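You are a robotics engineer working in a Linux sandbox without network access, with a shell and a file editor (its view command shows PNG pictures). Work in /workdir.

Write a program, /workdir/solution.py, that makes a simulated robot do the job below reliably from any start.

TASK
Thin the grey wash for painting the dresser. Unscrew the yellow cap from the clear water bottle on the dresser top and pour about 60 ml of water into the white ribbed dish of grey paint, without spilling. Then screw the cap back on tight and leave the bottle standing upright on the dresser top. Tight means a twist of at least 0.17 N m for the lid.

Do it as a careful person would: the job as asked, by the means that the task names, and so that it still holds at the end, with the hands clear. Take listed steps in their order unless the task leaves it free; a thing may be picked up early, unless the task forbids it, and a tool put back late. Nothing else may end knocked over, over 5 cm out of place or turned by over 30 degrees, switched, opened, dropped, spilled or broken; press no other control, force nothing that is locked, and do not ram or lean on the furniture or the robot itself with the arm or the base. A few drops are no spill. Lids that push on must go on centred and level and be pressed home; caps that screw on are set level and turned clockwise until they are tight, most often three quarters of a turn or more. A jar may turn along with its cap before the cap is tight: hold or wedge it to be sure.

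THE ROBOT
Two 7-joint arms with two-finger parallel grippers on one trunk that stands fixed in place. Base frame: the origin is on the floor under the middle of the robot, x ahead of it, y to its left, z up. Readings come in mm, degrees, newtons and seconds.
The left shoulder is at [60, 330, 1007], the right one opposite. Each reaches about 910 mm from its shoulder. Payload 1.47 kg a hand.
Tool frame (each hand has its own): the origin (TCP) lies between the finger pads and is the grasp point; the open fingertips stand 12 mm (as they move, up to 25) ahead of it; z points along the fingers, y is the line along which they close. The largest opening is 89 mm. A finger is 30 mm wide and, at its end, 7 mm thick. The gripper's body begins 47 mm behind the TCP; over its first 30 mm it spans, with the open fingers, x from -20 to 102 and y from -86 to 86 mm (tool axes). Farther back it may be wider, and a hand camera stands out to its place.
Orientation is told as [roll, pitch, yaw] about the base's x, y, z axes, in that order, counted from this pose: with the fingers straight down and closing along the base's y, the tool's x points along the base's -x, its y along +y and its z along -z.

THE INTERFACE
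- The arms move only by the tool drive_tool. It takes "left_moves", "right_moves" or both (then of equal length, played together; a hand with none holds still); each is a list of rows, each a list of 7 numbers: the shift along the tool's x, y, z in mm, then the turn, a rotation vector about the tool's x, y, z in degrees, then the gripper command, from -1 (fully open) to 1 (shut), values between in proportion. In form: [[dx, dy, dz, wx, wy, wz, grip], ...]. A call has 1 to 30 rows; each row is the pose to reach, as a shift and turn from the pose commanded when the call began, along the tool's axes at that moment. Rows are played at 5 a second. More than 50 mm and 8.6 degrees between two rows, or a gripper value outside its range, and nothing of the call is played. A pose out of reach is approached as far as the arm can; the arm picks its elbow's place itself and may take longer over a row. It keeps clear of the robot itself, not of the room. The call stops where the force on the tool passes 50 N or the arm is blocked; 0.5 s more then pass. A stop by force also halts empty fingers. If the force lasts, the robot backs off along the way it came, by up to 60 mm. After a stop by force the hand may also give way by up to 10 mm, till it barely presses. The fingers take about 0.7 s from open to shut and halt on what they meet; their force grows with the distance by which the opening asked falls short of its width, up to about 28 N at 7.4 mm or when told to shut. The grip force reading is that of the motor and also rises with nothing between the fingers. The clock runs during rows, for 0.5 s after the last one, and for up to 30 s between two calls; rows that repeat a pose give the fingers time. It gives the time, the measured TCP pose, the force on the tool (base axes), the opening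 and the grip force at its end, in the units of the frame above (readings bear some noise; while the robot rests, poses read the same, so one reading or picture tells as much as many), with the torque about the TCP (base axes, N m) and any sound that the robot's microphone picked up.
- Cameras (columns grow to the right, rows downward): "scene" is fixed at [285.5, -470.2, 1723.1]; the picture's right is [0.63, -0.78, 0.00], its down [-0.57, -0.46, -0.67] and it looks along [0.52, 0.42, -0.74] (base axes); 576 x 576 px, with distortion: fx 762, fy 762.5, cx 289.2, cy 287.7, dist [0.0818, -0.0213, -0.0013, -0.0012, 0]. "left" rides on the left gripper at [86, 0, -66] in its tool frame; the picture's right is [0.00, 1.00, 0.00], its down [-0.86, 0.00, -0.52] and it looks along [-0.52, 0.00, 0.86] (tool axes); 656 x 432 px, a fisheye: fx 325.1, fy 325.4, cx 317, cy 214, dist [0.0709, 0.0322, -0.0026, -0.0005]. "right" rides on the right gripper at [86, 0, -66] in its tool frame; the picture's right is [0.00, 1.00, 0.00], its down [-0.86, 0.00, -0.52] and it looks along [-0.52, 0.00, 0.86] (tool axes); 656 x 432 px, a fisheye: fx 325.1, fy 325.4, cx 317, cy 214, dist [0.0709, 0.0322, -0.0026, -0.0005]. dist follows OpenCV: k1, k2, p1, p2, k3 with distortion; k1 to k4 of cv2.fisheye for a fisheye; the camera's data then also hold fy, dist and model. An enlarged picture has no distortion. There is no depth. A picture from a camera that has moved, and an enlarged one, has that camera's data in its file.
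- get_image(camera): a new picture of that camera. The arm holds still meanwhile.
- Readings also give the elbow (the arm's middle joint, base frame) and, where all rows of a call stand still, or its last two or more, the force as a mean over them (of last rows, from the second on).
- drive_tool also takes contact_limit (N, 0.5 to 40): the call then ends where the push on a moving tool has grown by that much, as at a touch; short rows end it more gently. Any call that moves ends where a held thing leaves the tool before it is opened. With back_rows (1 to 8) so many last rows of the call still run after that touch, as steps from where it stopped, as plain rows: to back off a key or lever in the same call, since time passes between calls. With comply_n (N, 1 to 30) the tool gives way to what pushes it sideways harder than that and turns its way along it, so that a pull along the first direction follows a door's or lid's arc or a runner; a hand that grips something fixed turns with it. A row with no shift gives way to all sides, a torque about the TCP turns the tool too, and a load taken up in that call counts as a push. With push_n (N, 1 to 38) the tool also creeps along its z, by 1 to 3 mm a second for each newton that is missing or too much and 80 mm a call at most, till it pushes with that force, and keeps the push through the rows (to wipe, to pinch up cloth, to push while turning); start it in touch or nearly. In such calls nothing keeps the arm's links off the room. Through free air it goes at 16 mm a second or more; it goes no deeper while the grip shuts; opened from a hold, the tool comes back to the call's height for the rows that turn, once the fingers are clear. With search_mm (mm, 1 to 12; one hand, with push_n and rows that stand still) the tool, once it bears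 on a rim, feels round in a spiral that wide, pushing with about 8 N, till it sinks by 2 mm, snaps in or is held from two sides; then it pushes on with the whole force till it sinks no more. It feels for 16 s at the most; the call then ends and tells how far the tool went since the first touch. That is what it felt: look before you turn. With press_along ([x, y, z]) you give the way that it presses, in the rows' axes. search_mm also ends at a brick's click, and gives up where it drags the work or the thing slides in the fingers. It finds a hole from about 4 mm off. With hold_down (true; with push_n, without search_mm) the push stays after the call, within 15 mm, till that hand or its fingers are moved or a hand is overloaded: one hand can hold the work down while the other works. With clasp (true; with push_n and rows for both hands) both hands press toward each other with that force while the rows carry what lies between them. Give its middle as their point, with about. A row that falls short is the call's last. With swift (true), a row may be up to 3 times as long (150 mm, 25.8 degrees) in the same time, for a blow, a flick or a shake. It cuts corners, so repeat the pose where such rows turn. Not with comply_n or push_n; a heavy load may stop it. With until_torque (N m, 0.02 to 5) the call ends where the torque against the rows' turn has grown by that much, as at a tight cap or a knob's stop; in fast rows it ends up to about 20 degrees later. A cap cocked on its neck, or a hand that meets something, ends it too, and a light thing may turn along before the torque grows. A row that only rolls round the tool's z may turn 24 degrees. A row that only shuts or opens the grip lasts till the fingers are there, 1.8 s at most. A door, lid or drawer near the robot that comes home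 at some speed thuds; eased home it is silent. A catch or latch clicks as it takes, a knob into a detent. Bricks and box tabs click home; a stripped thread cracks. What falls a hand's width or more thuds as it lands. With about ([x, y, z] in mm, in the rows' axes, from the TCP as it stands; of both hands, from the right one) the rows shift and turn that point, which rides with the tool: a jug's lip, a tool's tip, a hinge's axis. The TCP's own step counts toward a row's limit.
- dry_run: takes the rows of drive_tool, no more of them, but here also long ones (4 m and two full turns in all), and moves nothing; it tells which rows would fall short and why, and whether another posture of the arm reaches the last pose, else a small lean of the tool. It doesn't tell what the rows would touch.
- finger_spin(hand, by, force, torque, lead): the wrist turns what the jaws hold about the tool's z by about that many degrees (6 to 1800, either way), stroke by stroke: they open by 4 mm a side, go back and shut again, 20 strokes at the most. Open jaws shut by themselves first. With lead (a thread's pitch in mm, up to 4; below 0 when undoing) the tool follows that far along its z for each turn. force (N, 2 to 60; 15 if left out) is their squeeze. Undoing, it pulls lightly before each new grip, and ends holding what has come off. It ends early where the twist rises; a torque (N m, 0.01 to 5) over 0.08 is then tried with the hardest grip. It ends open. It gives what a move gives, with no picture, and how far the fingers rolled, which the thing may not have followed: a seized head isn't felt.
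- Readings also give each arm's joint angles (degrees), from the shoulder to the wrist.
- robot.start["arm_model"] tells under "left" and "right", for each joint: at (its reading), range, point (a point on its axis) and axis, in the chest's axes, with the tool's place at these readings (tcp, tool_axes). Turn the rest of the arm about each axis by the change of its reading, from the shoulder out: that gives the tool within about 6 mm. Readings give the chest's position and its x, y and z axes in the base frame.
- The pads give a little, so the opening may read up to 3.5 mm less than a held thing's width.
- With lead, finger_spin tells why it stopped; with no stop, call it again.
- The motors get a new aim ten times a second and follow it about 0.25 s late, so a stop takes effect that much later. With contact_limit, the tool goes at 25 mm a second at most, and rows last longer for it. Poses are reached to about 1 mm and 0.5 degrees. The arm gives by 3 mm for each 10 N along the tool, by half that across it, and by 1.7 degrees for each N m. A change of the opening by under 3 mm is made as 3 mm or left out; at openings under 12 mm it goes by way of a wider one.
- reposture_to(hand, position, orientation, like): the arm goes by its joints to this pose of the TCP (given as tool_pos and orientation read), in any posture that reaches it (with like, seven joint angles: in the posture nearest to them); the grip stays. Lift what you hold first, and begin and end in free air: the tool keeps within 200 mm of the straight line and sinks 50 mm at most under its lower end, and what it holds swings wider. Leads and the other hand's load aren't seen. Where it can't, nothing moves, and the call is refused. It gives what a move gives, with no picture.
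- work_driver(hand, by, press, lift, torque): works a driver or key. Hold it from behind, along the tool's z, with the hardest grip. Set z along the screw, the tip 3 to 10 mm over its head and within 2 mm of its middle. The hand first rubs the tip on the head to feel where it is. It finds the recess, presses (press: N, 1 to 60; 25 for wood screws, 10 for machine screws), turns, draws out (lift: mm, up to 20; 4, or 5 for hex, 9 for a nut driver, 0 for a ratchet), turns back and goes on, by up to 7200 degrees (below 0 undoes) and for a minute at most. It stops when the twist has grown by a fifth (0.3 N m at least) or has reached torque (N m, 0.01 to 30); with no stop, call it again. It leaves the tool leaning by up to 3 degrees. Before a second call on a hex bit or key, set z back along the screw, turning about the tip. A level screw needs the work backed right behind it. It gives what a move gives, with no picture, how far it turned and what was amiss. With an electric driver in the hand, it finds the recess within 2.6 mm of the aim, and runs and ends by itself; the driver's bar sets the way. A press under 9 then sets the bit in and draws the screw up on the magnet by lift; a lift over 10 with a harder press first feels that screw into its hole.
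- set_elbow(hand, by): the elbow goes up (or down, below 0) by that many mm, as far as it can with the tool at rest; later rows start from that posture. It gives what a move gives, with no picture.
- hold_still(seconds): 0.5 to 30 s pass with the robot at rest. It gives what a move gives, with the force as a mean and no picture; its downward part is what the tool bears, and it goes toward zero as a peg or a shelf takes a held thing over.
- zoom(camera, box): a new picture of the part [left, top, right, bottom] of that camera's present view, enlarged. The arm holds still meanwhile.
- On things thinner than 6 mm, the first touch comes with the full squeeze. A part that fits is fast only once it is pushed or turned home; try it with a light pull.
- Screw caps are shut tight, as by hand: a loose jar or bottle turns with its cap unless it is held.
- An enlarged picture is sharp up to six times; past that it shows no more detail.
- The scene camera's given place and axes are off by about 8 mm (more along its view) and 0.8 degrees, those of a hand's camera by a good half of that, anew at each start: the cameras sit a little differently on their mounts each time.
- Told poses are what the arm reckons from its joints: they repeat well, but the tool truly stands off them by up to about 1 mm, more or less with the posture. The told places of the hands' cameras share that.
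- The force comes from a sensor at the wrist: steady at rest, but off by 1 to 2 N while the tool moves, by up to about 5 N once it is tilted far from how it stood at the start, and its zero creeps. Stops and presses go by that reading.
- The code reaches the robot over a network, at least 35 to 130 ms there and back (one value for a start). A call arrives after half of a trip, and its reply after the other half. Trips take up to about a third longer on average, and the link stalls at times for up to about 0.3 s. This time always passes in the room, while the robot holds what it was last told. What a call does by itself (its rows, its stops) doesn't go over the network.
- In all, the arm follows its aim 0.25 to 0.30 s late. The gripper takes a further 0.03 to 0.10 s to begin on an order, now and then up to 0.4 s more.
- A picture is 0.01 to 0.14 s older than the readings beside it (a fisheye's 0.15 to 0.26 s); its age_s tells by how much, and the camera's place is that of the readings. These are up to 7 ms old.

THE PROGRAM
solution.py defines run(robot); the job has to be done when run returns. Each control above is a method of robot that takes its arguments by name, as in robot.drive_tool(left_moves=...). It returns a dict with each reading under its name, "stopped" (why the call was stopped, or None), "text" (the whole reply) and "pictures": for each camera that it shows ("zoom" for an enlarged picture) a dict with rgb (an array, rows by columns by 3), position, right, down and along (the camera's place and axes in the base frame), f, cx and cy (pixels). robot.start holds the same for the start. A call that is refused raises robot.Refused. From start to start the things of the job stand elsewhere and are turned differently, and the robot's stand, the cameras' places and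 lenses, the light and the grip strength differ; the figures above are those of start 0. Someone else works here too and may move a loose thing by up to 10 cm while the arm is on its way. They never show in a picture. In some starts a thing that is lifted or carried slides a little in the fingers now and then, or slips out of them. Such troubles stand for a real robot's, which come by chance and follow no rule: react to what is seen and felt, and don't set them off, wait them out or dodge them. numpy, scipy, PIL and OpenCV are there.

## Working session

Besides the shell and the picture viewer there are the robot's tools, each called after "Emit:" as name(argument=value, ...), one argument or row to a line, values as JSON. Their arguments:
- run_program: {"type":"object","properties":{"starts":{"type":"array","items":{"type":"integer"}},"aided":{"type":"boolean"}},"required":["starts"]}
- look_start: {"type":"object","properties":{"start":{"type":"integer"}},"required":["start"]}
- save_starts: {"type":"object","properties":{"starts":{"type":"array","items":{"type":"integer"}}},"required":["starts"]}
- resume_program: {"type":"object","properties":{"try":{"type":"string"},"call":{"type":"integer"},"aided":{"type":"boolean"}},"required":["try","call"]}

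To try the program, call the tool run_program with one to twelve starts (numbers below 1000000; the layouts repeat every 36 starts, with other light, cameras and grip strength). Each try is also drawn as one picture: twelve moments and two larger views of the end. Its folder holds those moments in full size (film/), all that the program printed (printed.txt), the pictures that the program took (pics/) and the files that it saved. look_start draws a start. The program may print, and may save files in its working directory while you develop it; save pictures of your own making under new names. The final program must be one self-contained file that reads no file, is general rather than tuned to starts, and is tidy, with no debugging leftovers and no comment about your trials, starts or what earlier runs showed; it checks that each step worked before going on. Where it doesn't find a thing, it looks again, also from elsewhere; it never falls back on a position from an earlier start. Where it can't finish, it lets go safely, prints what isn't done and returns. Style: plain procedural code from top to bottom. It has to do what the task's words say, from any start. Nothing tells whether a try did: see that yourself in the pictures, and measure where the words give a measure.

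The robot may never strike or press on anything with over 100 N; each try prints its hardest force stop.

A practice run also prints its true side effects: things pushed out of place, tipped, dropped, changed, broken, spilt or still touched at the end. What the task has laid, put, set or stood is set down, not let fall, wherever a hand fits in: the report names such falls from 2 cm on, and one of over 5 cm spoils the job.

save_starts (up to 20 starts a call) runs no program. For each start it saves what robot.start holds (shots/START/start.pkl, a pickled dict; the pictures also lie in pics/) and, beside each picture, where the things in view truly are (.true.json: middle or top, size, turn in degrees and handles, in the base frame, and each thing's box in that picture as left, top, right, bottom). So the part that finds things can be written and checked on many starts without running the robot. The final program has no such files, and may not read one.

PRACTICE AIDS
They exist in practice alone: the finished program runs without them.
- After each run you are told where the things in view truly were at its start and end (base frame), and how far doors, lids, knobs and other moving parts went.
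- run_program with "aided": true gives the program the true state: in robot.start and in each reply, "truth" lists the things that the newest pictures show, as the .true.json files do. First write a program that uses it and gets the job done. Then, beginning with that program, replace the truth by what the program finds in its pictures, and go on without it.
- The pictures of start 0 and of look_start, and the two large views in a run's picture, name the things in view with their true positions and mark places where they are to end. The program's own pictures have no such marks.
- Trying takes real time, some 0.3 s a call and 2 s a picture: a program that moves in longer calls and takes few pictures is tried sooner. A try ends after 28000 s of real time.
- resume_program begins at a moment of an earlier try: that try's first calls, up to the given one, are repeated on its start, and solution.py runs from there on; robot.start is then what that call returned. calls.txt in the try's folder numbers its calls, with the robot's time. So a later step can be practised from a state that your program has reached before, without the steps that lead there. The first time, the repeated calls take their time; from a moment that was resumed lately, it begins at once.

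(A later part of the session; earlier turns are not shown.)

```bash
cd /workdir/dev; cat p3_see.py; cat dbg.py; cat ed.py
```

```text
# ---------------------------------------------------------------- pictures

def picture(camera):
    view = dict(job.robot.get_image(camera=camera)["pictures"][camera])
    if camera in HANDS:
        view["position"] = view["position"] + pose_of(camera)[1] @ job.mount_error[camera]
    return view


def camera_axes(view):
    return np.array([view["right"], view["down"], view["along"]], float)


def distort(view, x, y):
    """Lens model: from the ideal picture plane (for a fisheye, angles) to the real one."""
    k = view.get("dist")
    r2 = x * x + y * y
    if view.get("model") == "fisheye":
        gain = 1 + r2 * (k[0] + r2 * (k[1] + r2 * (k[2] + r2 * k[3])))
        return x * gain, y * gain
    if k is None:
        return x, y
    r2 = np.minimum(r2, 1.5)
    gain = 1 + r2 * (k[0] + r2 * (k[1] + r2 * k[4]))
    return (x * gain + 2 * k[2] * x * y + k[3] * (r2 + 2 * x * x),
            y * gain + k[2] * (r2 + 2 * y * y) + 2 * k[3] * x * y)


def project(view, points):
    x, y, z = np.moveaxis((np.asarray(points, float) - view["position"]) @ camera_axes(view).T, -1, 0)
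    if view.get("model") == "fisheye":
        off = np.hypot(x, y) + 1e-9
        scale = np.minimum(np.arctan2(off, z), 1.6) / off
    else:
        scale = 1 / np.maximum(z, 1e-3)
    x, y = distort(view, x * scale, y * scale)
    return np.stack([view["f"] * x + view["cx"], view.get("fy", view["f"]) * y + view["cy"]], -1)


def rays(view, pixels):
    pixels = np.asarray(pixels, float)
    u = (pixels[..., 0] - view["cx"]) / view["f"]
    v = (pixels[..., 1] - view["cy"]) / view.get("fy", view["f"])
    x, y = u, v
    for _ in range(15):
        du, dv = distort(view, x, y)
        x, y = x + 0.8 * (u - du), y + 0.8 * (v - dv)
    off = np.hypot(x, y) + 1e-9
    z = off / np.tan(off) if view.get("model") == "fisheye" else np.ones_like(x)
    ray = np.stack([x, y, z], -1) @ camera_axes(view)
    return ray / np.linalg.norm(ray, axis=-1, keepdims=True)


def sample(view, image, points):
    """The image's values at these points in space; nan outside the picture."""
    pixels = np.clip(project(view, points), -1e4, 1e4).astype(np.float32)
    flat = pixels.reshape(-1, pixels.shape[-2], 2)
    values = cv2.remap(image.astype(np.float32), flat[..., 0], flat[..., 1], cv2.INTER_LINEAR,
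                       borderMode=cv2.BORDER_CONSTANT, borderValue=(np.nan,) * 4)
    return values.reshape(pixels.shape[:-1] + image.shape[2:])


def circle(radius, height, count=48):
    angles = np.linspace(0, 2 * np.pi, count, endpoint=False)
    return np.stack([radius * np.cos(angles), radius * np.sin(angles), np.full(count, float(height))], -1)


def outline(*circles):
    return np.vstack([circle(radius, height) for radius, height in circles])


CAP_SHAPE = outline((13.6, 6.5), (15.2, 4.9), (15.2, -6.5))
RING_SHAPE = outline((15.3, 2.0), (15.3, -2.0))
CAPPED_SHAPE = np.vstack([CAP_SHAPE, RING_SHAPE + (RING_MIDDLE - CAP_MIDDLE) * UP])


def yellow_blobs(view):
    """Outlines (as pixels) of the strongly yellow patches in a picture, with their glossy parts."""
    red, green, blue = np.moveaxis(cv2.GaussianBlur(view["rgb"].astype(np.float32), (0, 0), 0.8), -1, 0)
    strength = np.minimum(red, green) - blue
    hue = (green - blue) / np.maximum(red - blue, 1)
    purity = np.where((strength > 18) & (red > 0.92 * green), strength / np.maximum(red, 1), 0)
    labels, _ = ndimage.label(ndimage.binary_dilation(purity > 0.4, iterations=2))
    blobs = []
    for index, box in enumerate(ndimage.find_objects(labels), 1):
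        box = tuple(slice(max(0, part.start - 14), part.stop + 14) for part in box)
        core = (labels[box] == index) & (purity[box] > 0.4)
        if core.sum() < 12:
            continue
        best = core & (strength[box] >= 0.6 * np.percentile(strength[box][core], 80))
        unlike = abs(hue[box] - np.median(hue[box][best]))
        share = strength[box] / np.median(strength[box][best])
        alike = (core & (unlike < 0.07) & (share > 0.36)) | ((purity[box] > 0.22) & (unlike < 0.14) & (share > 0.55))
        pieces, _ = ndimage.label(ndimage.binary_opening(alike, np.ones((2, 2))))
        own = np.isin(pieces, pieces[best]) & (pieces > 0)
        if own.sum() < 12:
            continue
        near = cv2.dilate(own.astype(np.uint8), np.ones((3, 3), np.uint8), iterations=2)
        peak = ndimage.maximum_filter(np.where(own, strength[box], 0), 7)
        share = np.where(near, strength[box] / np.maximum(peak, 1), 0)
        fine = cv2.resize(share.astype(np.float32), None, fx=4, fy=4, interpolation=cv2.INTER_LINEAR) > 0.5
        hull = cv2.convexHull(np.argwhere(fine)[:, ::-1].astype(np.int32))[:, 0]
        pixels = (hull + 0.5) / 4 - 0.5 + [box[1].start, box[0].start]
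        cut = pixels.min() < 1.5 or (pixels.max(0) > np.array(red.shape[::-1]) - 2.5).any()
        blobs.append(SimpleNamespace(pixels=pixels, middle=(pixels.min(0) + pixels.max(0)) / 2, cut=cut,
                                     area=fine.sum() / 16, filled=fine.sum() / max(1, cv2.contourArea(hull))))
    return blobs


def fit_outline(view, blob, shape, height=None, upper_half=False):
    """Where a convex shape must be to show as this blob, at a given height or at any.

    Returns the place and the mean misfit of the two outlines in mm.
    """
    eye = np.array(view["position"], float)
    ahead = rays(view, blob.middle)
    across = np.cross(ahead, view["down"])
    across /= np.linalg.norm(across)
    angles = np.linspace(0, 2 * np.pi, 32, endpoint=False)
    ways = np.outer(np.cos(angles), across) + np.outer(np.sin(angles), np.cross(ahead, across))
    if upper_half:
        ways = ways[ways @ view["down"] < 0.1]

    def extent(vectors):
        return ((vectors @ ways.T) / np.maximum(vectors @ ahead, 1e-3)[:, None]).max(0)

    seen = extent(rays(view, blob.pixels))
    if height is None:
        distance = extent(shape + 200 * ahead).mean() * 200 / seen.mean()
    else:
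        distance = float(np.clip((height - eye[2]) / min(ahead[2], -0.02), 30, 5000))
    guess = eye + distance * ahead

    def place(values):
        return values if height is None else np.append(values, height)

    values = guess if height is None else guess[:2]
    for loss in ("soft_l1", "cauchy"):
        fit = least_squares(lambda trial: (extent(shape + place(trial) - eye) - seen) * distance, values,
                            loss=loss, f_scale=0.25, max_nfev=30)
        values = fit.x
    return place(values), float(np.abs(fit.fun).mean())


def over_dresser(place):
    return 380 < place[0] < 1000 and abs(place[1]) < 650


def find_bottle(views):
    """The yellow cap on its bottle, where at least two cameras agree on it; else None."""
    found = []
    for number, view in enumerate(views):
        for blob in yellow_blobs(view):
            if blob.filled < 0.7 or blob.cut:
                continue
            place, misfit = fit_outline(view, blob, CAPPED_SHAPE, job.top + CAP_MIDDLE)
            if over_dresser(place) and misfit < 4.5:
                found.append((number, place, place - view["position"]))
    best = None
    for _, place, _ in found:
        weight, total, seen_by = np.zeros((3, 3)), np.zeros(3), set()
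        for number, other, sight in found:
            distance = np.linalg.norm(sight)
            sideways = np.eye(3) - np.outer(sight, sight) / distance ** 2
            if number not in seen_by and np.linalg.norm(sideways @ (other - place)) < 18 + 0.025 * distance:
                seen_by.add(number)
                weight += sideways / (distance + 300) ** 2
                total += sideways @ other / (distance + 300) ** 2
        if len(seen_by) >= 2 and (best is None or len(seen_by) > best[0]):
            best = len(seen_by), np.linalg.solve(weight[:2, :2], total[:2] - weight[:2, 2] * place[2])
    return None if best is None else best[1]


def robot_mask(view):
    """The pixels that the white arms may cover."""
    height, width = view["rgb"].shape[:2]
    sights = rays(view, np.stack(np.meshgrid(np.arange(1.5, width, 4), np.arange(1.5, height, 4)), -1))
    covered = np.zeros(sights.shape[:2], bool)
    for hand in HANDS:
        (position, axes), elbow = pose_of(hand), reading(hand, "elbow")
        wrist = position - HAND_LENGTH * axes[:, 2]
        arm = np.vstack([np.linspace(wrist + 55 * UP, elbow, 6), np.linspace(elbow, job.shoulder[hand], 5)])
        centres = np.vstack([position + HAND_BALLS[6:, :3] @ axes.T, arm]) - view["position"]
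        for centre, radius in zip(centres, np.r_[HAND_BALLS[6:, 3] + 14, np.full(len(arm), 95)]):
            distance = np.linalg.norm(centre)
            if distance > 150:
                covered |= sights @ centre > np.sqrt(distance ** 2 - radius ** 2)
    return cv2.resize(covered.astype(np.uint8), (width, height), interpolation=cv2.INTER_NEAREST) > 0


def dish_match(view, xs, ys):
    """For a grid of places, how much the picture looks like a pale dish on dark wood there."""
    grey = cv2.GaussianBlur(view["rgb"].min(2).astype(np.float32), (0, 0), 0.7)
    bright = np.where(robot_mask(view), np.nan, np.log(grey + 8))
    grid = np.stack(np.meshgrid(xs, ys, [job.top], indexing="ij"), -1)[:, :, 0]
    facing = np.arctan2(view["position"][1] - grid[..., 1], view["position"][0] - grid[..., 0])

    def at(radius, height, angle):
        angle = facing + np.radians(angle)
        offset = np.stack([radius * np.cos(angle), radius * np.sin(angle), np.full_like(angle, height)], -1)
        return sample(view, bright, grid + offset)

    steps = [at(43, 48, angle) - at(58, 50, angle) for angle in range(105, 256, 25)]
    steps += [at(45, 8, angle) - at(57, 0, angle) for angle in range(-75, 76, 25)]
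    steps += [at(44, height, angle) - at(58, height, angle) for angle in (-90, 90) for height in (20, 40)]
    seen = np.isfinite(steps).sum(0)
    return np.nansum(np.clip(steps, -0.3, 0.8), 0) / np.maximum(0.85 * seen + 0.15 * len(steps), 10) / 0.8


def find_dish(views, near=None, reach=130):
    """The dish, from as many views as show it; else None."""
    if near is None:
        xs, ys = np.arange(job.front + 20, job.front + DRESSER_DEPTH, 4.0), np.arange(-500, 550, 4.0)
    else:
        xs, ys = (np.arange(middle - reach, middle + reach, 3.0) for middle in near[:2])
    matches = [dish_match(view, xs, ys) for view in views]
    total = sum(ndimage.maximum_filter(np.maximum(match, 0) ** 3, 5) for match in matches)
    i, j = np.unravel_index(np.argmax(ndimage.gaussian_filter(total, 1)), total.shape)
    window = np.s_[max(0, i - 6):i + 7, max(0, j - 6):j + 7]
    places, weights = [], []
    for view, match in zip(views, matches):
        part = match[window]
        if part.max() > 0.68:
            share = np.maximum(part - 0.9 * part.max(), 0)
            places.append([share.sum(1) @ xs[window[0]], share.sum(0) @ ys[window[1]]] / share.sum())
            weights.append(part.max() ** 4 / np.linalg.norm(above(places[-1], 0) - view["position"]) ** 2)
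    return np.average(places, 0, weights) if places else None


def map_dresser(views):
    """Find the front edge of the dresser top, and which parts of the top are bare wood."""
    xs, ys = np.arange(340, 1060, 4.0), np.arange(-600, 700, 4.0)
    grid = np.stack(np.meshgrid(xs, ys, [job.top], indexing="ij"), -1)[:, :, 0]
    tops = [np.log(sample(view, cv2.GaussianBlur(view["rgb"].astype(np.float32), (0, 0), 1), grid) + 6)
            for view in views]
    with warnings.catch_warnings():
        warnings.simplefilter("ignore")
        across = np.nanmean([np.nanmedian(top[:, (ys > -300) & (ys < 400)], 1) for top in tops], 0)
    rise = np.nan_to_num(np.roll(across, -2, 0) - np.roll(across, 2, 0))
    back = xs[np.argmax(np.where((xs > 780) & (xs < 1040), rise.mean(1), 0))]
    job.front = xs[np.argmax(np.where(abs(xs - back + DRESSER_DEPTH) < 45, rise[:, 0] - 1.3 * rise[:, 1], -9))]
    on_top = ((xs > job.front + 6) & (xs < back - 10))[:, None] & np.ones(len(ys), bool)
    bare = np.zeros(on_top.shape, bool)
    for top in tops:
        light, redness = top[..., 1], ndimage.gaussian_filter(top[..., 0] - top[..., 1], 1)
        usual = on_top & (abs(ys - 50) < 350) & np.isfinite(redness)
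        bare |= (light < np.median(light[usual]) + 0.55) & (redness > np.percentile(redness[usual], 25) - 0.1)
    things = ndimage.binary_opening(on_top & ~bare, iterations=1)
    job.map = SimpleNamespace(x=xs[0], y=ys[0], cell=4.0, things=things, grid=grid)


def mark_clutter():
    """Take the bottle and the dish off the map, and note where the things at the dresser's ends begin."""
    x, y = job.map.grid[..., 0], job.map.grid[..., 1]
    from_bottle, from_dish = (np.hypot(x - place[0], y - place[1]) for place in (job.bottle, job.dish))
    things = job.map.things & (from_bottle > BOTTLE_RADIUS + 15) & (from_dish > DISH_RADIUS + 15)
    job.map.free = job.map.cell * ndimage.distance_transform_edt(~things)
    at_left = things & (x > job.front + 260) & (y > 280) & (from_bottle > 110) & (from_dish > 110)
    job.left_end = np.percentile(y[at_left], 2) - 40 if at_left.sum() > 30 else 360.0
    job.left_end = max(job.left_end, job.bottle[1] + 70)
    job.right_end = min(-280.0, job.dish[1] - 65, job.bottle[1] - 90)


def find_yellow(view, shape, near, reach, height=None, upper_half=False):
    """The place of a yellow part of this shape, within reach of where it is expected; else None."""
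    fits = [fit_outline(view, blob, shape, height, upper_half) for blob in yellow_blobs(view)
            if not blob.cut and blob.area > 40]
    #D note("yellow", [(p - near, round(m, 2)) for p, m in fits if np.linalg.norm(p - near) < 2 * reach])
    fits = [(misfit, place) for place, misfit in fits if misfit < 2.0 and np.linalg.norm(place - near) < reach]
    return min(fits, key=lambda fit: fit[0])[1] if fits else None


def arc(view, centre, angles):
    """Level unit vectors round the dish, counted from the side that is farthest from the camera."""
    away = centre - view["position"]
    angles = np.arctan2(away[1], away[0]) + np.radians(angles)
    return np.stack([np.cos(angles), np.sin(angles), 0 * angles], -1)


def fit_rim(view, centre, spans=(14, 5, 3)):
    """The middle of the dish's rim, from its far edge against the wood; None if that doesn't show."""
    bright = np.log(cv2.GaussianBlur(view["rgb"].min(2).astype(np.float32), (0, 0), 0.8) + 8)
    eye = np.array(view["position"], float)
    for span in spans:
        radii = DISH_RADIUS + np.arange(-span, span + 0.1, 0.25)
        points = centre + radii[None, :, None] * arc(view, centre, np.arange(-110, 111, 3))[:, None]
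        values = sample(view, bright, points)
        drop = np.nan_to_num(values[:, :-4] - values[:, 4:])
        edge = drop.max(1) > 0.12
        if edge.sum() < 20:
            return None
        sights = points[np.arange(len(points)), drop.argmax(1) + 2][edge] - eye

        def misfit(middle):
            on_rim = eye + sights * (middle[2] - eye[2]) / sights[:, 2:] - middle
            return np.append(np.hypot(on_rim[:, 0], on_rim[:, 1]) - DISH_RADIUS,
                             0.03 * (middle[2] - job.top - DISH_HEIGHT))

        fit = least_squares(misfit, centre, loss="cauchy", f_scale=0.4)
        centre = fit.x
    return centre if (np.abs(fit.fun) < 0.5).sum() > 20 else None


WALL_DEPTHS = np.arange(8.0, 40.0, 0.2)


def wall_strip(view, rim):
    """The far inner wall of the dish, unrolled: log colour by depth under the rim and by angle."""
    points = rim + DISH_INNER_RADIUS * arc(view, rim, np.arange(-70, 70.1, 0.5)) - WALL_DEPTHS[:, None, None] * UP
    return np.log(sample(view, view["rgb"], points) + 4)


def level_depth(strip, deepest):
    """How far under the rim the liquid stands.

    Running water shows as a step to a darker, bluer wall; wash at rest lies in a dark line of shadow.
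    """
    strip = ndimage.gaussian_filter1d(strip[:, np.isfinite(strip).all((0, 2))], 3, axis=1)
    allowed = (WALL_DEPTHS > 14) & (WALL_DEPTHS < deepest)
    drop = np.median(ndimage.gaussian_filter1d(strip @ [-2.0, -0.3, 1.3], 2.5, axis=0, order=1), 1) * allowed
    edge = WALL_DEPTHS[drop.argmax()]
    bright = np.median(strip.mean(2) - strip[20:60].mean((0, 2)), 1)
    bend = ndimage.gaussian_filter1d(bright, 6, order=2, mode="nearest")
    bend *= allowed & (WALL_DEPTHS > edge - 1) & (WALL_DEPTHS < edge + 4.5)
    line_depth = WALL_DEPTHS[bend.argmax()]
    lighter = np.interp(line_depth + 3.5, WALL_DEPTHS, bright) - np.interp(line_depth, WALL_DEPTHS, bright)
    score = bend if lighter > 0.07 else drop
    near = abs(WALL_DEPTHS - WALL_DEPTHS[score.argmax()]) < 1.5
    #D job.strength = edge, line_depth, lighter, drop.max() / 0.2
    depth = np.average(WALL_DEPTHS[near], weights=np.maximum(score[near] - 0.6 * score.max(), 1e-12))
    return float(depth - SHADOW_DEPTH * (score is bend))




np.set_printoptions(precision=1, suppress=True, linewidth=220)
LOG = open("log.txt", "w")


def note(*a):
    print(f"[{job.reply.get('clock')}]", *a, file=LOG, flush=True)


def state(h):
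    r = job.reply
    return f"p{np.array(r[h+'_tool_pos'])} o{np.array(r[h+'_orientation'])} F{r[h+'_force']} T{r[h+'_wrist_torque']} w{r[h+'_width']} q{np.round(r[h+'_joint angles']).astype(int)}"


def tail():
    return " | ".join(l for l in job.reply["text"].split("\n") if not l.startswith(("left_", "right_", "chest", "clock")) and "joints allow" not in l)


class Spy:
    def __init__(self, robot):
        self.robot, self.start, self.Refused, self.n = robot, robot.start, robot.Refused, 0
        self.rel, self.at = {}, {}

    def __getattr__(self, name):
        def call(**k):
            r = getattr(self.robot, name)(**k)
            self.n += 1
            if r.get("stopped"):
                note("  STOP", self.n, name, r["stopped"][:110])
            for l in r["text"].split("\n"):
                if "sound" in l.lower() or "short" in l.lower() or "heard" in l.lower():
                    note("  TEXT", self.n, l[:160])
            if name != "get_image" and r.get("truth") and hasattr(job, "holder"):
                t = {x["name"]: x for x in r["truth"]}
                for n, h, lo in (("water bottle", job.holder, 20), ("lid", job.capper, 5)):
                    if n in t and r[h + "_width"] > 10 and job.grip[h] > 0.9 and k.get(h + "_moves", [[1]])[-1][-1] > 0.9:
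                        A = axes_of(r[h + "_orientation"])
                        rel = np.append(A.T @ (np.array(t[n]["centre"]) - r[h + "_tool_pos"]), t[n]["tilt"] - (job.tilt if lo == 20 else 0))
                        old = self.rel.get(n)
                        if old is None and lo == 20 and "mount" not in self.at:
                            self.at["mount"] = note("  first grip", rel)
                        if old is not None and np.abs(rel - old).max() > 2.2:
                            note("  TRUE SLIDE", self.n, name, n, old, "->", rel, "w", r[h + "_width"], "z", round(r[h + "_tool_pos"][2] - 863))
                        if old is None or np.abs(rel - old).max() > 2.2:
                            self.rel[n] = rel
                    elif job.grip[h] < 0.9:
                        self.rel.pop(n, None)
                for n in ("paint dish", "paint brush") + (("water bottle",) if job.grip[job.holder] < -0.9 else ()):
                    if n in t:
                        if n in self.at and flat_distance(self.at[n], t[n]["centre"]) > 4:
                            note("  TRUE MOVED", self.n, n, self.at[n], t[n]["centre"], "tcp", r[job.holder + "_tool_pos"])
                        self.at[n] = t[n]["centre"]
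                if job.grip[job.holder] > -0.9:
                    self.at.pop("water bottle", None)
            if name == "get_image":
                t = {x["name"]: x for x in r.get("truth") or []}
                print("   pic", self.n, k["camera"], *[f"{n[:7]} {t[n]['centre']} t{t[n]['tilt']}" for n in ("water bottle", "lid", "paint dish") if n in t], file=LOG, flush=True)
            return r
        return call


def debug_start(robot):
    job.robot = Spy(robot)


def snapshot():
    for h in HANDS:
        note(h, state(h))
    for c in ("left", "right", "scene"):
        picture(c)


_run = run


def run(robot):
    try:
        _run(robot)
    except Exception as e:
        import traceback
        note("EXC", repr(e), [f.name for f in traceback.extract_tb(e.__traceback__)][2:])
        print("EXC", repr(e))
        job.reply = robot.hold_still(seconds=1)
        snapshot()


def _keep(name):
    inner = globals()[name]

    def outer():
        import pickle
        pickle.dump({k: v for k, v in vars(job).items() if k not in ("robot", "reply")}, open(f"{name}_{job.robot.n}.pkl", "wb"))
        return inner()
    globals()[name] = outer


for _name in ("bring_to_work", "pour", "recap"):
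    _keep(_name)


def restore(robot, path):
    import glob, pickle
    vars(job).update(pickle.load(open(glob.glob("/workdir/runs/" + path + "*.pkl")[0], "rb")))
    job.robot, job.reply = Spy(robot), robot.start
    wait(0.5)
import re
class F:
    def __init__(s,p): s.p='/workdir/dev/'+p; s.t=open(s.p).read()
    def sub(s,name,new):
        m=re.search(r'^def '+name+r'\(.*?(?=^\n\n(def |# ---|[A-Z_]+ = )|\Z)',s.t,re.S|re.M)
        s.t=s.t[:m.start()]+(new.strip('\n')+'\n' if new else '')+s.t[m.end()+(0 if new else 2):]
    def rep(s,a,b):
        assert s.t.count(a)==1,(a,s.t.count(a)); s.t=s.t.replace(a,b)
    def save(s): open(s.p,'w').write(s.t)
```

```bash
cd /workdir/dev; cat p2_plan.py; ls ../runs | tail -30; cat d11.py; cat lg.py; cat d10.py
```

```text
# ---------------------------------------------------------------- reach and clearance

UPPER_ARM = (52.5, 293.0)
FOREARM = (-77.5, 342.5)
WRIST_OFFSET = 76.0
HAND_LENGTH = 247.0
APPROACH = ((185, 130), (30, 130), (30, 60), (30, 0))
HOVER = CAP_MIDDLE + 54
HAND_BALLS = np.array([
    [0, 45, 5, 16], [0, -45, 5, 16], [0, 50, -25, 18], [0, -50, -25, 18], [0, 64, -58, 16], [0, -64, -58, 16],
    [0, 22, -75, 30], [0, -22, -75, 30], [0, 14, -120, 40], [0, -14, -120, 40], [-38, 0, -100, 24],
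    [88, 0, -82, 22], [0, 0, -170, 42], [0, 0, -215, 44], [0, 0, -250, 46]], float)


def unit(vectors):
    return vectors / (np.linalg.norm(vectors, axis=-1, keepdims=True) + 1e-9)


def dot(a, b):
    return (a * b).sum(-1)


def posture(hand, poses):
    """The elbow-up postures for a list of poses.

    Gives the joint angles, the margin to the nearest joint limit, and balls that cover arm and hand.
    """
    positions, axes = np.array([p for p, _ in poses]), np.array([a for _, a in poses])
    shoulder = job.shoulder[hand]
    along = axes[:, :, 2]
    upper, fore = np.hypot(*UPPER_ARM), np.hypot(*FOREARM)
    upper_lean, fore_lean = np.arctan2(*UPPER_ARM), np.arctan2(*FOREARM)
    wrist = positions - HAND_LENGTH * along + 30 * UP
    for _ in range(14):
        reach = wrist - shoulder
        swing = np.arctan2(reach[:, 1], reach[:, 0])
        out = np.stack([np.cos(swing), np.sin(swing), 0 * swing], -1)
        stretch = (dot(reach, reach) - upper ** 2 - fore ** 2) / (2 * upper * fore)
        bend = np.arccos(np.clip(stretch, -1, 1))
        lean = np.arctan2(dot(reach, out), reach[:, 2]) - np.arctan2(fore * np.sin(bend), upper + fore * np.cos(bend))
        slope = lean + bend - fore_lean
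        forearm = np.sin(slope)[:, None] * out + np.cos(slope)[:, None] * UP
        offset = unit(forearm - dot(forearm, along)[:, None] * along)
        miss = positions - HAND_LENGTH * along - WRIST_OFFSET * offset - wrist
        wrist = wrist + 0.7 * miss
    normal, hinge = np.cross(UP, out), unit(np.cross(forearm, along))
    joints = np.degrees(np.stack([
        swing, lean - upper_lean, 0 * swing, bend + upper_lean - fore_lean,
        np.arctan2(dot(np.cross(normal, hinge), forearm), dot(normal, hinge)),
        np.arccos(np.clip(dot(forearm, along), -1, 1)),
        np.arctan2(dot(np.cross(offset, axes[:, :, 0]), along), dot(offset, axes[:, :, 0]))], -1))
    joints[:, ::2] *= -SIDE[hand]
    margin = np.min([joints[:, 3] - 34, 170 - joints[:, 3], 174 - abs(joints[:, 4]), joints[:, 5] - 12,
                     175 - joints[:, 5], 174 - abs(joints[:, 6])], 0)
    margin[np.linalg.norm(miss, axis=1) > 3] = -50
    elbow = shoulder + upper * (np.sin(lean)[:, None] * out + np.cos(lean)[:, None] * UP)
    bone = wrist - FOREARM[1] * forearm
    centres = [(shoulder + elbow) / 2, elbow] + [bone + share * (wrist - bone) for share in (0, 0.25, 0.5, 0.75, 1)]
    centres = np.concatenate([np.stack(centres, 1),
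                              positions[:, None] + np.einsum("nij,mj->nmi", axes, HAND_BALLS[:, :3])], 1)
    return SimpleNamespace(joints=joints, margin=margin, centres=centres,
                           radii=np.r_[70, 80, 65, 55, 55, 58, 64, HAND_BALLS[:, 3]])


def gap_to_post(centres, radii, place, radius, height):
    out = np.hypot(centres[..., 0] - place[0], centres[..., 1] - place[1]) - radius
    over = centres[..., 2] - job.top - height
    return float((np.hypot(np.maximum(out, 0), np.maximum(over, 0)) - radii).min())


def gap_to_room(centres, radii):
    """The least distance to the dresser top, the wall, and the things that stand at both its ends."""
    x, y, z = centres[..., 0] - job.front, centres[..., 1], centres[..., 2] - job.top

    def corner(*outside):
        return np.sqrt(sum(np.maximum(distance, 0) ** 2 for distance in outside))

    return float((np.min([corner(-x, z), DRESSER_DEPTH + 10 - x,
                          corner(290 - x, job.left_end - y, z - 340),
                          corner(225 - x, job.left_end + 110 - y, z - 340),
                          corner(295 - x, y - job.right_end, z - 95),
                          corner(170 - x, y - job.right_end + 170, z - 260)], 0) - radii).min())


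def gap_between(one, other):
    apart = np.linalg.norm(one.centres.reshape(-1, 1, len(one.radii), 1, 3)
                           - other.centres.reshape(1, -1, 1, len(other.radii), 3), axis=-1)
    return float((apart - one.radii[:, None] - other.radii).min())


def bare_within(place):
    """How far around a place the dresser top is bare."""
    i = np.clip(round((place[0] - job.map.x) / job.map.cell), 0, job.map.free.shape[0] - 1)
    j = np.clip(round((place[1] - job.map.y) / job.map.cell), 0, job.map.free.shape[1] - 1)
    return float(job.map.free[i, j])


def can_stand(place):
    return place[0] > job.front + BOTTLE_RADIUS and bare_within(place) > BOTTLE_RADIUS


def ease(hand, poses, mind_dish=True):
    """How freely a hand can hold the bottle at these poses: below zero it cannot."""
    arm = posture(hand, poses)
    if arm.joints[:, 4].min() < 0:
        return -99.0
    gap = gap_to_room(arm.centres, arm.radii)
    if mind_dish:
        gap = min(gap, gap_to_post(arm.centres, arm.radii, job.dish, DISH_RADIUS, DISH_HEIGHT))
    return float(min(arm.margin.min(), gap - 2))


def side_pose(place, heading, lift=0.0, back=0.0):
    axes = level_axes(heading)
    return above(place, GRIP_HEIGHT + lift) - back * axes[:, 2], axes


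def headings(hand):
    """A hand comes from its own side, which leaves the middle to the other one."""
    return [-SIDE[hand] * angle for angle in range(10, 101, 5)]


def best_of(options, enough=18.0):
    """From (ease, cost, choice): the cheapest choice, where ease short of enough counts as a cost."""
    rated = [(cost + 6 * max(0.0, enough - free), free, choice) for free, cost, choice in options if free > 0]
    return min(rated, key=lambda item: item[0]) if rated else None


def plan_grasp(hand, place):
    options = []
    for heading in headings(hand):
        poses = [side_pose(place, heading, lift, back) for lift, back in APPROACH + ((0, 0), (0, 60), (70, 0))]
        options.append((ease(hand, poses), 0.3 * abs(abs(heading) - 50), heading))
    return best_of(options)


def pour_way(hand, heading):
    """The level direction toward which the bottle tilts."""
    return -SIDE[hand] * level_axes(heading)[:, 1]


def bare_under_foot(hand, heading):
    way = pour_way(hand, heading)[:2]
    return min(bare_within(job.dish - distance * way) for distance in (135, 160, 190)) > BOTTLE_RADIUS + 8


def pour_pose(hand, heading, tilt, lip=None):
    """The pose that holds the bottle at this tilt: low over the dresser, its lip moving in over the dish."""
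    axes = level_axes(heading) @ turn(UP, -SIDE[hand] * tilt)
    lip = np.array([BOTTLE_HEIGHT - GRIP_HEIGHT, -SIDE[hand] * MOUTH_RADIUS, 0]) if lip is None else lip
    sine, cosine = np.sin(np.radians(tilt)), np.cos(np.radians(tilt))
    foot = BOTTLE_HEIGHT * cosine + (BOTTLE_RADIUS - MOUTH_RADIUS) * sine
    knuckle = (lip[0] + 16) * cosine + (78 - MOUTH_RADIUS) * sine
    height = max(foot + (14 if bare_under_foot(hand, heading) else 26), knuckle + 20, DISH_HEIGHT + 38)
    short = 8 + 115 * max(0.0, 1 - tilt / 58) ** 1.3
    return above(job.dish, height) - short * pour_way(hand, heading) - axes @ lip, axes


def plan_pour(hand):
    options = []
    for heading in headings(hand):
        poses = [pour_pose(hand, heading, tilt) for tilt in (0, 20, 40, 60, 75, 95)]
        body = np.array([p + a[:, 0] * along for p, a in poses for along in (-85, -30, 30)])
        off_edge = float(np.clip(job.front + 45 - poses[0][0][0], 0, 45))
        cost = 0.3 * abs(abs(heading) - 50) + off_edge + 20 * (not bare_under_foot(hand, heading))
        options.append((min(ease(hand, poses, mind_dish=False), gap_to_room(body, 30.0) + 8), cost, heading))
    return best_of(options, enough=9.0)


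def plan_carry(hand, start, end):
    """A path for the upright bottle from one pose to another, as low as what lies under it allows."""
    track = line(start, end, step=14, swing=4)
    lift = 15.0 if min(bare_within(p) for p, _ in track) > BOTTLE_RADIUS + 8 else 32.0
    if min(flat_distance(p, job.dish) for p, _ in track) < BOTTLE_RADIUS + DISH_RADIUS + 18:
        lift = DISH_HEIGHT + 28
    for lift in (lift, DISH_HEIGHT + 28):
        poses = [(above(p, GRIP_HEIGHT + lift + job.slid), axes) for p, axes in [start] + track]
        free = ease(hand, poses[::2] + poses[-1:])
        if free > 4:
            break
    return free, lift, poses


def bearing(start, end):
    return float(np.degrees(np.arctan2(end[1] - start[1], end[0] - start[0])))


def cap_pose(hand, place, height, spin):
    """The capper upright over a place, its wrist turned clockwise by spin from the middle of its range."""
    return above(place, height), down_axes(bearing(job.shoulder[hand], place) + 180 - spin)


def spin_of(hand):
    position, axes = job.aim[hand]
    return (bearing(job.shoulder[hand], position) - bearing((0, 0), axes[:, 0]) + 180) % 360 - 180


def plan_work(hand, start, pour_heading):
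    """A place to stand the bottle where the other hand reaches the cap, and the holder's heading there."""
    pour_start = pour_pose(hand, pour_heading, 0)
    places = [np.array([x, y]) for x in job.front + np.arange(55, 200, 20) for y in range(-300, 341, 20)]
    places = [place for place in places if bare_within(place) > BOTTLE_RADIUS + 14
              and flat_distance(place, job.dish) > BOTTLE_RADIUS + DISH_RADIUS + 35] + [start[0][:2]]
    reach = posture(OTHER[hand], [cap_pose(OTHER[hand], place, HOVER, 0) for place in places]).margin

    def detour(place):
        way = flat_distance(place, start[0])
        return (0.2 * (way + 2 * flat_distance(place, pour_start[0])) + 25 * (way > 1)
                + max(0.0, job.front + 75 - place[0]))

    options = []
    for place, margin in sorted(zip(places, reach), key=lambda item: detour(item[0]) + 6 * max(0, 18 - item[1])):
        if margin < 4:
            continue
        capper = posture(OTHER[hand], [cap_pose(OTHER[hand], place, CAP_MIDDLE + 8, 0)])
        capper.centres, capper.radii = capper.centres[:, :7], capper.radii[:7]
        rated = []
        for heading in headings(hand)[::2] + [heading_of(start[1])]:
            poses = [side_pose(place, heading), side_pose(place, heading, back=90)]
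            free = min(ease(hand, poses), gap_between(posture(hand, poses[:1]), capper) - 30)
            rated.append((free, 0.2 * (abs(heading - heading_of(start[1])) + abs(heading - pour_heading)), heading))
        best = best_of(rated)
        if best:
            pose = side_pose(place, best[2])
            there, back = plan_carry(hand, start, pose), plan_carry(hand, pose, pour_start)
            options.append((min(best[1], margin, there[0] + 6, back[0] + 6),
                            detour(place) + 0.4 * (there[1] + back[1]), (place, best[2])))
        if sum(free > 0 for free, _, _ in options) >= 14:
            break
    return best_of(options)


def plan_job(hand):
    """Grasp, work place and pour for this hand as the holder, with their cost; None if it can't do all."""
    grasp, pour = plan_grasp(hand, job.bottle), plan_pour(hand)
    work = grasp and pour and plan_work(hand, side_pose(job.bottle, grasp[2]), pour[2])
    return work and SimpleNamespace(cost=grasp[0] + work[0] + pour[0], grasp=grasp[2], pour=pour[2],
                                    place=work[2][0], heading=work[2][1])


def plan_parking(hand, holder_poses):
    """The nearest place where the capper is clear of the holder's path, and sees the dish past its fingers."""
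    holder = posture(OTHER[hand], holder_poses)
    bottle = SimpleNamespace(radii=np.array([34.0, 34, 34, 30, 18]), centres=np.array(
        [[p + a[:, 0] * along for along in (-80, -35, 10, 45, 80)] for p, a in holder_poses]))
    position = job.aim[hand][0]
    places = [above((x, y), HOVER + rise) for x in job.front + np.arange(40, 260, 35) for y in range(-420, 421, 35)
              for rise in (0, 60, 130)]
    places = [position] + sorted(places, key=lambda p: flat_distance(p, position) + 2.5 * abs(p[2] - position[2])
                                 + 1.5 * max(0.0, job.front + 100 - p[0]))
    for place in places:
        facing_dish = bearing(job.shoulder[hand], place) - bearing(job.dish, place)
        spins = [(facing_dish + aside + 180) % 360 - 180 for aside in (-60, 60)]
        spin = min(spins, key=lambda angle: abs(angle + 30))
        arm = posture(hand, [cap_pose(hand, place, place[2] - job.top, spin)])
        if (arm.joints[0, 3] > 42 and gap_to_room(arm.centres, arm.radii) > 30
                and min(gap_between(arm, holder), gap_between(arm, bottle)) > 45):
            return place, spin
    raise Trouble("there is no room to hold the cap out of the way")


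def plan_cap_rest(hand):
    """A bare place on the dresser, away from the bottle and its holder, that the capper can reach down to."""
    holder = posture(OTHER[hand], [job.aim[OTHER[hand]]])
    places = [np.array([x, y]) for x in job.front + np.arange(40, 260, 30) for y in range(-360, 361, 30)]
    for place in sorted(places, key=lambda p: flat_distance(p, job.bottle)):
        if bare_within(place) > 40 and flat_distance(place, job.bottle) > 150 and flat_distance(place, job.dish) > 130:
            arm = posture(hand, [cap_pose(hand, place, height, 0) for height in (HOVER, 150, 50)])
            if arm.margin.min() > 4 and gap_between(arm, holder) > 25 and gap_to_room(arm.centres, arm.radii) > 10:
                return place
    raise Trouble("there is no room to set the cap down")


022_start66
023_start72
023_start73
023_start74
023_start75
023_start76
023_start77
023_start78
023_start79
024_start0
025_start72
025_start74
025_start75
025_start79
025_start80
025_start81
025_start94
025_start96
026_start102
026_start104
026_start105
026_start106
026_start107
026_start75
026_start78
026_start79
026_start81
026_start84
026_start94
026_start97
import sys,glob,re
for d in sorted(glob.glob(f'/workdir/runs/{sys.argv[1]}*')):
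    out=[];c=0
    for l in open(d+'/log.txt'):
        if 'creep' in l: c+=1
        if m:=re.search(r'DOSE (\S+) (\S+)',l): out.append(f'{m[1]}/{m[2]}'+'+'*c);c=0
        if (m:=re.search(r'POURED (\S+)',l)) and out: out.append(f'<{m[1]}>')
        if out and ('SLID' in l) and 'lid [' not in l: out.append(re.sub(r' +',' ',l.strip())[:100].replace('drive_tool water bottle',''))
        if 'cap slide' in l: break
    print(d.split('start')[-1],*out)
import sys,glob,re
# compact log view: lg.py RUNPREFIX [all]
for d in sorted(glob.glob(f'/workdir/runs/{sys.argv[1]}*')):
    print('==',d.split('/')[-1]);T=[];full=len(sys.argv)>2
    for l in open(d+'/log.txt'):
        l=l.rstrip()
        if l.startswith('   pic') or ' yellow ' in l: continue
        m=re.match(r'\[([\d.]+)\] T ([\d.]+) ([\d.]+) ([-\d.]+) ([-\d.]+)',l)
        if m: T.append(f'{float(m[2]):.1f}:{float(m[3]):.1f}'+('s' if float(m[4])>.07 else ''));continue
        if 'poured ' in l: continue
        if 'POURED 0.0' in l: continue
        if T: print('   ',' '.join(T[:2]+[".."]+T[-4:] if len(T)>7 else T));T=[]
        if not full and re.search(r'changed by as much|come off its|STOP.*twist at the wrist rose|cap gripped|\] (undone|neck|carry|spun -|cap seen)|carried False \S+ True|dish now None|POURED 0.0|dish by|dish seen|down at -?[01]\.|\] dish \[',l): continue
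        l=re.sub(r' (p|o|F|T|q)\[[^\]]*\]','',l) if not full and 'EXC' not in l and not re.search(r'\] (left|right) ',l) else l
        l=l.replace('fingers rolled: ','').replace('stopped: ','').replace('namespace','').replace('array','').replace('np.float64','').replace('the twist at the wrist rose to the torque asked for','tight')
        print(re.sub(r'(\.\d\d)\d+',r'\1',l)[:230])
# independent check of the poured amount: level in the upright bottle before and after (holder pictures)
exec(open('off.py').read())
H=np.arange(128,62,-0.25)
def upright(v):
    return abs(v['right'][2])<0.03 and abs(v['along'][2]+0.52)<0.04
def strip(v):
    fits=[fit_outline(v,b,RING_SHAPE) for b in yellow_blobs(v) if not b.cut and b.area>900]
    fits=[f for f in fits if f[1]<1.0 and 45<np.linalg.norm(f[0]-v['position'])<95 and abs(f[0][2]-v['position'][2]+7)<32]
    if not fits: return None
    ring=min(fits,key=lambda f:f[1])[0]
    pts=ring+30.5*arc(v,ring,np.arange(-50,50.1,1.25))+(H[:,None,None]-RING_MIDDLE)*UP
    return np.nan_to_num(sample(v,v['rgb'],pts))
def level(s):
    L=np.log(s+6);c=L[...,2]*0.5+L[...,1]*0.5-L[...,0]
    return c
ims=[];names=[]
for d in sorted(glob.glob(f'/workdir/runs/{sys.argv[1]}*')):
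    V=[(f,json.load(open(f[:-4]+'.json'))) for f in sorted(glob.glob(d+'/pics/*.png')) if '/000_' not in f and 'scene' not in f]
    tilted=[i for i,(f,v) in enumerate(V) if abs(v['right'][2])>0.6]
    if not tilted: print(d,'no pour');continue
    hand=V[tilted[0]][0].split('_')[-1]
    pair=[]
    for seq in (V[:tilted[0]][::-1],V[tilted[-1]+1:]):
        for f,v in seq:
            if f.endswith(hand) and upright(v):
                s=strip(pic(f[:-4]))
                if s is not None: pair.append(s);break
    if len(pair)<2: print(d,'no pair');continue
    im=np.hstack(pair);im=np.clip((im-np.percentile(im,3))/(np.percentile(im,97)-np.percentile(im,3))*255,0,255)
    im=cv2.resize(im,None,fx=1.6,fy=1.6)
    for h in range(65,128,5):
        y=int((128-h)/0.25*1.6);im[y,124:136]=[255,0,0]
        if h%10==0: cv2.putText(im,str(h),(137,y+4),0,0.4,(255,255,0))
    cv2.putText(im,d.split('start')[-1],(3,14),0,0.55,(0,255,0),2)
    ims.append(np.pad(im,((0,0),(0,4),(0,0))))
while len(ims)%6: ims.append(ims[0]*0)
show([np.hstack(ims[i:i+6]) for i in range(0,len(ims),6)],g=0.9)
```

```bash
cd /workdir/dev; python d11.py 026; python d11.py 025; python d11.py 023; python d11.py 021 2>/dev/null | head -20
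```

```text
102 82.0/82.3 <31.1> 83.39/83.8++ <64.0>
104 81.5/81.5 <23.5> 82.74/82.8+++ [223.2] TRUE SLIDE 187  [-14.5 0.3 -1.8 0. ] -> [-17.3 1.1 -2.8 0. ] w 58.7 z [228.1] SLID [ -8.7 1.3 -12.2] <49.9> [228.1] TRUE SLIDE 190  [-17.3 1.1 -2.8 0. ] -> [-21.3 0.9 -3.8 -0.3] w 58.7  83.11/83.2+ [244.1] SLID [-12.9 1.1 -16.3] <53.3> 83.5/83.6++ <58.6> [260.9] TRUE SLIDE 207  [-21.3 0.9 -3.8 -0.3] -> [-20.8 0.6 -4. 6. ] w 58.7 z [266.5] TRUE SLIDE 211  [-20.8 0.6 -4. 6. ] -> [-25. 0.1 -4.3 6. ] w 58.7 z 1
105 78.0/78.0 <11.0> 79.24/79.3+++ <32.4> 80.69/80.4++++ <51.0> 80.96/81.0+++ <57.9>
106 84.5/84.3 <23.5> 85.54/85.9+++ <54.0> 86.17/86.2++ <60.7>
107 82.5/82.4 <13.4> [245.0] TRUE SLIDE 226  [-21.4 0.3 2.6 0. ] -> [-25.2 -0. 0.3 -0.5] w 58.8 z  83.79/83.9++++ [258.1] TRUE SLIDE 234  [-25.2 -0. 0.3 -0.5] -> [-31.1 0.6 -1.2 -1. ] w 58.8  [263.3] SLID [-24.5 -0.7 -17. ] <32.9> [263.3] TRUE SLIDE 239  [-31.1 0.6 -1.2 -1. ] -> [-31.4 0.5 -1.1 -49. ] w 58. [268.1] TRUE SLIDE 242  [-31.4 0.5 -1.1 -49. ] -> [-31.9 -0. -1.5 7. ] w 58.8 [305.9] TRUE SLIDE 267  [-9.5 -0.2 3.6 0. ] -> [-23.7 0.3 5. 0. ] w 61.2 z 12 [325.0] TRUE SLIDE 283  [-7.9 -0.3 3.4 1. ] -> [-24.3 -0.3 7.7 0. ] w 59.2 z  [342.7] TRUE SLIDE 299  [-8.4 -0.3 4. 0. ] -> [-24.6 0.2 7.6 1. ] w 59.2 z 12 [360.4] TRUE SLIDE 315  [-9.3 -0.3 3.6 0. ] -> [-25.3 -0.3 7.3 0. ] w 59.2 z  [387.4] TRUE SLIDE 338  [-8.2 -0. 3.1 0. ] -> [-13.7 -0.3 2.5 0. ] w 58.8 z 1 [390.6] SLID [-4.6 0.2 -5.5] <34.2> 85.44/85.2+++++ [409.2] TRUE SLIDE 352  [-13.7 -0.3 2.5 0. ] -> [-16.4 0.3 1.8 0. ] w 58.8 z  [414.1] SLID [ -9.7 0.6 -10.5] <62.4> [414.1] TRUE SLIDE 355  [-16.4 0.3 1.8 0. ] -> [-18.1 -0.6 0.8 4. ] w 58.8 z  [419.6] TRUE SLIDE 359  [-18.1 -0.6 0.8 4. ] -> [-21.3 -0.3 0.7 4. ] w 58.8 z
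75 79.5/79.3 [187.9] SLID [-0.4 0.8 -0.4] <12.3> 80.69/80.4++++ <40.1> 81.61/81.3++++ <56.8> 81.6/81.5+++ <60.8>
78 84.0/84.2 <30.7> 85.14/85.4+ <47.4> [224.6] TRUE SLIDE 188 hold_still water bottle [-8.4 0.3 3.1 0. ] -> [-9.2 -0.4 0.8 -0.1] w 59.2 z 9 86.12/86.4+++ <72.6> [236.3] TRUE SLIDE 193  [-9.2 -0.4 0.8 -0.1] -> [-13.8 0. 0.6 2. ] w 58.9 z 1 [239.8] SLID [-5.8 -0.3 -7.4]
79 84.0/84.0 <8.7> 85.24/85.5+++ <39.3> 86.14/86.4 <53.4> 86.85/87.1+++ <73.4> [238.8] TRUE SLIDE 203  [-8.4 0.3 2.8 0. ] -> [-10.7 0.2 2. 1. ] w 58.9 z 126
81 84.5/84.3 <20.7> 85.54/85.5+++ <46.2> 86.28/86.2+++ <55.5> 86.56/86.7+++ <68.7>
84 80.0/79.8 <3.9> 80.3/80.1 <6.3> 81.34/81.2+++ <32.4> 82.59/82.5++++ <59.9> [266.1] TRUE SLIDE 211  [-9.4 -0.1 1.8 0. ] -> [-11.8 -0.3 1.2 1. ] w 58.9 z 
94 78.5/78.7 <2.0> 79.2/79.2 <13.7> 80.29/80.2++ <31.6> 81.44/81.4+++ <56.7> 81.55/81.6++ <60.2>
97 81.5/81.5 <18.9> 82.59/82.8++ <42.4> 83.45/83.6+ <55.4> 83.96/84.0+++ <70.0>
72 83.5/83.2 <27.9> 84.66/84.6 <56.0> 84.85/84.5 <56.4> 85.02/84.7 <59.6>
74
75 78.5/78.3 <16.7> 79.66/79.7 <20.6> 80.82/81.0 <47.1> 81.43/81.5 <60.5>
79 84.0/83.7 <0.4> 84.5/84.6 <17.0> 85.66/85.6 <39.6> 86.62/86.7 <60.2>
80 85.0/84.7 <26.1> 86.16/85.9 <54.1> 86.44/86.3 [238.8] SLID [-2.6 -0.2 -4.7] <59.7> [244.6] TRUE SLIDE 222  [-9.6 -0. 1.8 0. ] -> [-12.8 0.8 0.1 2. ] w 58.8 z 12
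81 84.5/84.4 <20.1> 85.66/85.4 <36.4> 86.78/86.6 <62.4> [345.6] TRUE SLIDE 291  [-17.7 -0.1 -1. 0. ] -> [-24.7 1.3 -2.6 5. ] w 58.9 z [349.3] SLID [-16.2 0.4 -12.9]
94 80.0/79.6 <20.6> 81.16/81.0 <42.6> 81.98/81.6 <64.7>
96 83.0/82.7 <14.9> 84.16/84.3 <39.1> 85.15/84.9 <53.6> 85.45/85.1 <55.1> 85.68/85.7 <67.7>
72
73
74
75
76
77
78
79
36
38
57
65
66
67
```

```bash
cd /workdir/dev; cat x3.py; ls ../runs/026_start79 ../runs/026_start97 ../runs/026_start84; cat off.py
```

```text
def run(robot):
    restore(robot, "021_start66/st")
    job.aim = {h: pose_of(h) for h in HANDS}
    job.aim["right"] = (job.aim["right"][0] - 4.7 * UP, job.aim["right"][1])
    snapshot()
    attempt(stand_bottle_up, "standing")
    attempt(pour, "pouring 60 ml")
    if attempt(put_back, "putting the bottle back and capping it"):
        attempt(recap, "screwing the cap on")
    attempt(park_capper, "taking the hand away from the cap")
    attempt(release_bottle, "leaving the bottle standing")
../runs/026_start79:
bring_to_work_34.pkl
calls.txt
film
film.png
log.txt
pics
pour_79.pkl
printed.txt
recap_222.pkl
solution.py

../runs/026_start84:
bring_to_work_34.pkl
calls.txt
film
film.png
log.txt
pics
pour_80.pkl
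printed.txt
recap_227.pkl
solution.py

../runs/026_start97:
bring_to_work_33.pkl
calls.txt
film
film.png
log.txt
pics
pour_60.pkl
printed.txt
recap_195.pkl
solution.py
import sys,pickle,json,glob
from cam import load,look
src=''.join(open(f'/workdir/dev/{p}.py').read() for p in ['p1_move','p2_plan','p3_see','p4_job'] if glob.glob(f'/workdir/dev/{p}.py'))
exec(src.replace('#D job.','job.'))
np.set_printoptions(precision=1,suppress=True,linewidth=200)
job.top=863.;job.slid=0
def pic(path):
    v=json.load(open(path+'.json'));v['rgb']=cv2.imread(path+'.png')[:,:,::-1].copy();return v
def show(ims,name='v',g=0.7):
    W=max(i.shape[1] for i in ims);out=[]
    for i in ims:
        i=np.nan_to_num(i)
        if i.ndim==2:i=np.dstack([i]*3)
        out.append(np.pad((255*np.clip(i/255.,0,1)**g).astype(np.uint8),((0,3),(0,W-i.shape[1]),(0,0))))
    cv2.imwrite(f'/workdir/pics/{name}.png',np.vstack(out)[:,:,::-1])
import re,os
def pour_pics(run):
    """(tilt, clock, path, rim) of the pour pictures in a run's log"""
    out=[];last=None;files=[f[:-4] for f in sorted(glob.glob(f'/workdir/runs/{run}/pics/*.png')) if '/000_' not in f]
    for l in open(f'/workdir/runs/{run}/log.txt'):
        m=re.match(r'   pic (\d+) (\w+)',l)
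        if m: last=files.pop(0)
        m=re.match(r'\[([\d.]+)\] T ([\d.]+) .*\[(.*)\]',l)
        if m: rim=np.array(m[3].split(),float);out.append((float(m[2]),float(m[1]),last,rim))
        m=re.match(r'\[([\d.]+)\] end',l)
        if m: out.append((0,float(m[1]),last,rim))
    return out
def run_pics(run):
    """call number -> picture path"""
    files=[f[:-4] for f in sorted(glob.glob(f'/workdir/runs/{run}/pics/*.png')) if '/000_' not in f]
    return dict(zip([int(m[1]) for m in (re.match(r'   pic (\d+)',l) for l in open(f'/workdir/runs/{run}/log.txt')) if m],files))
```

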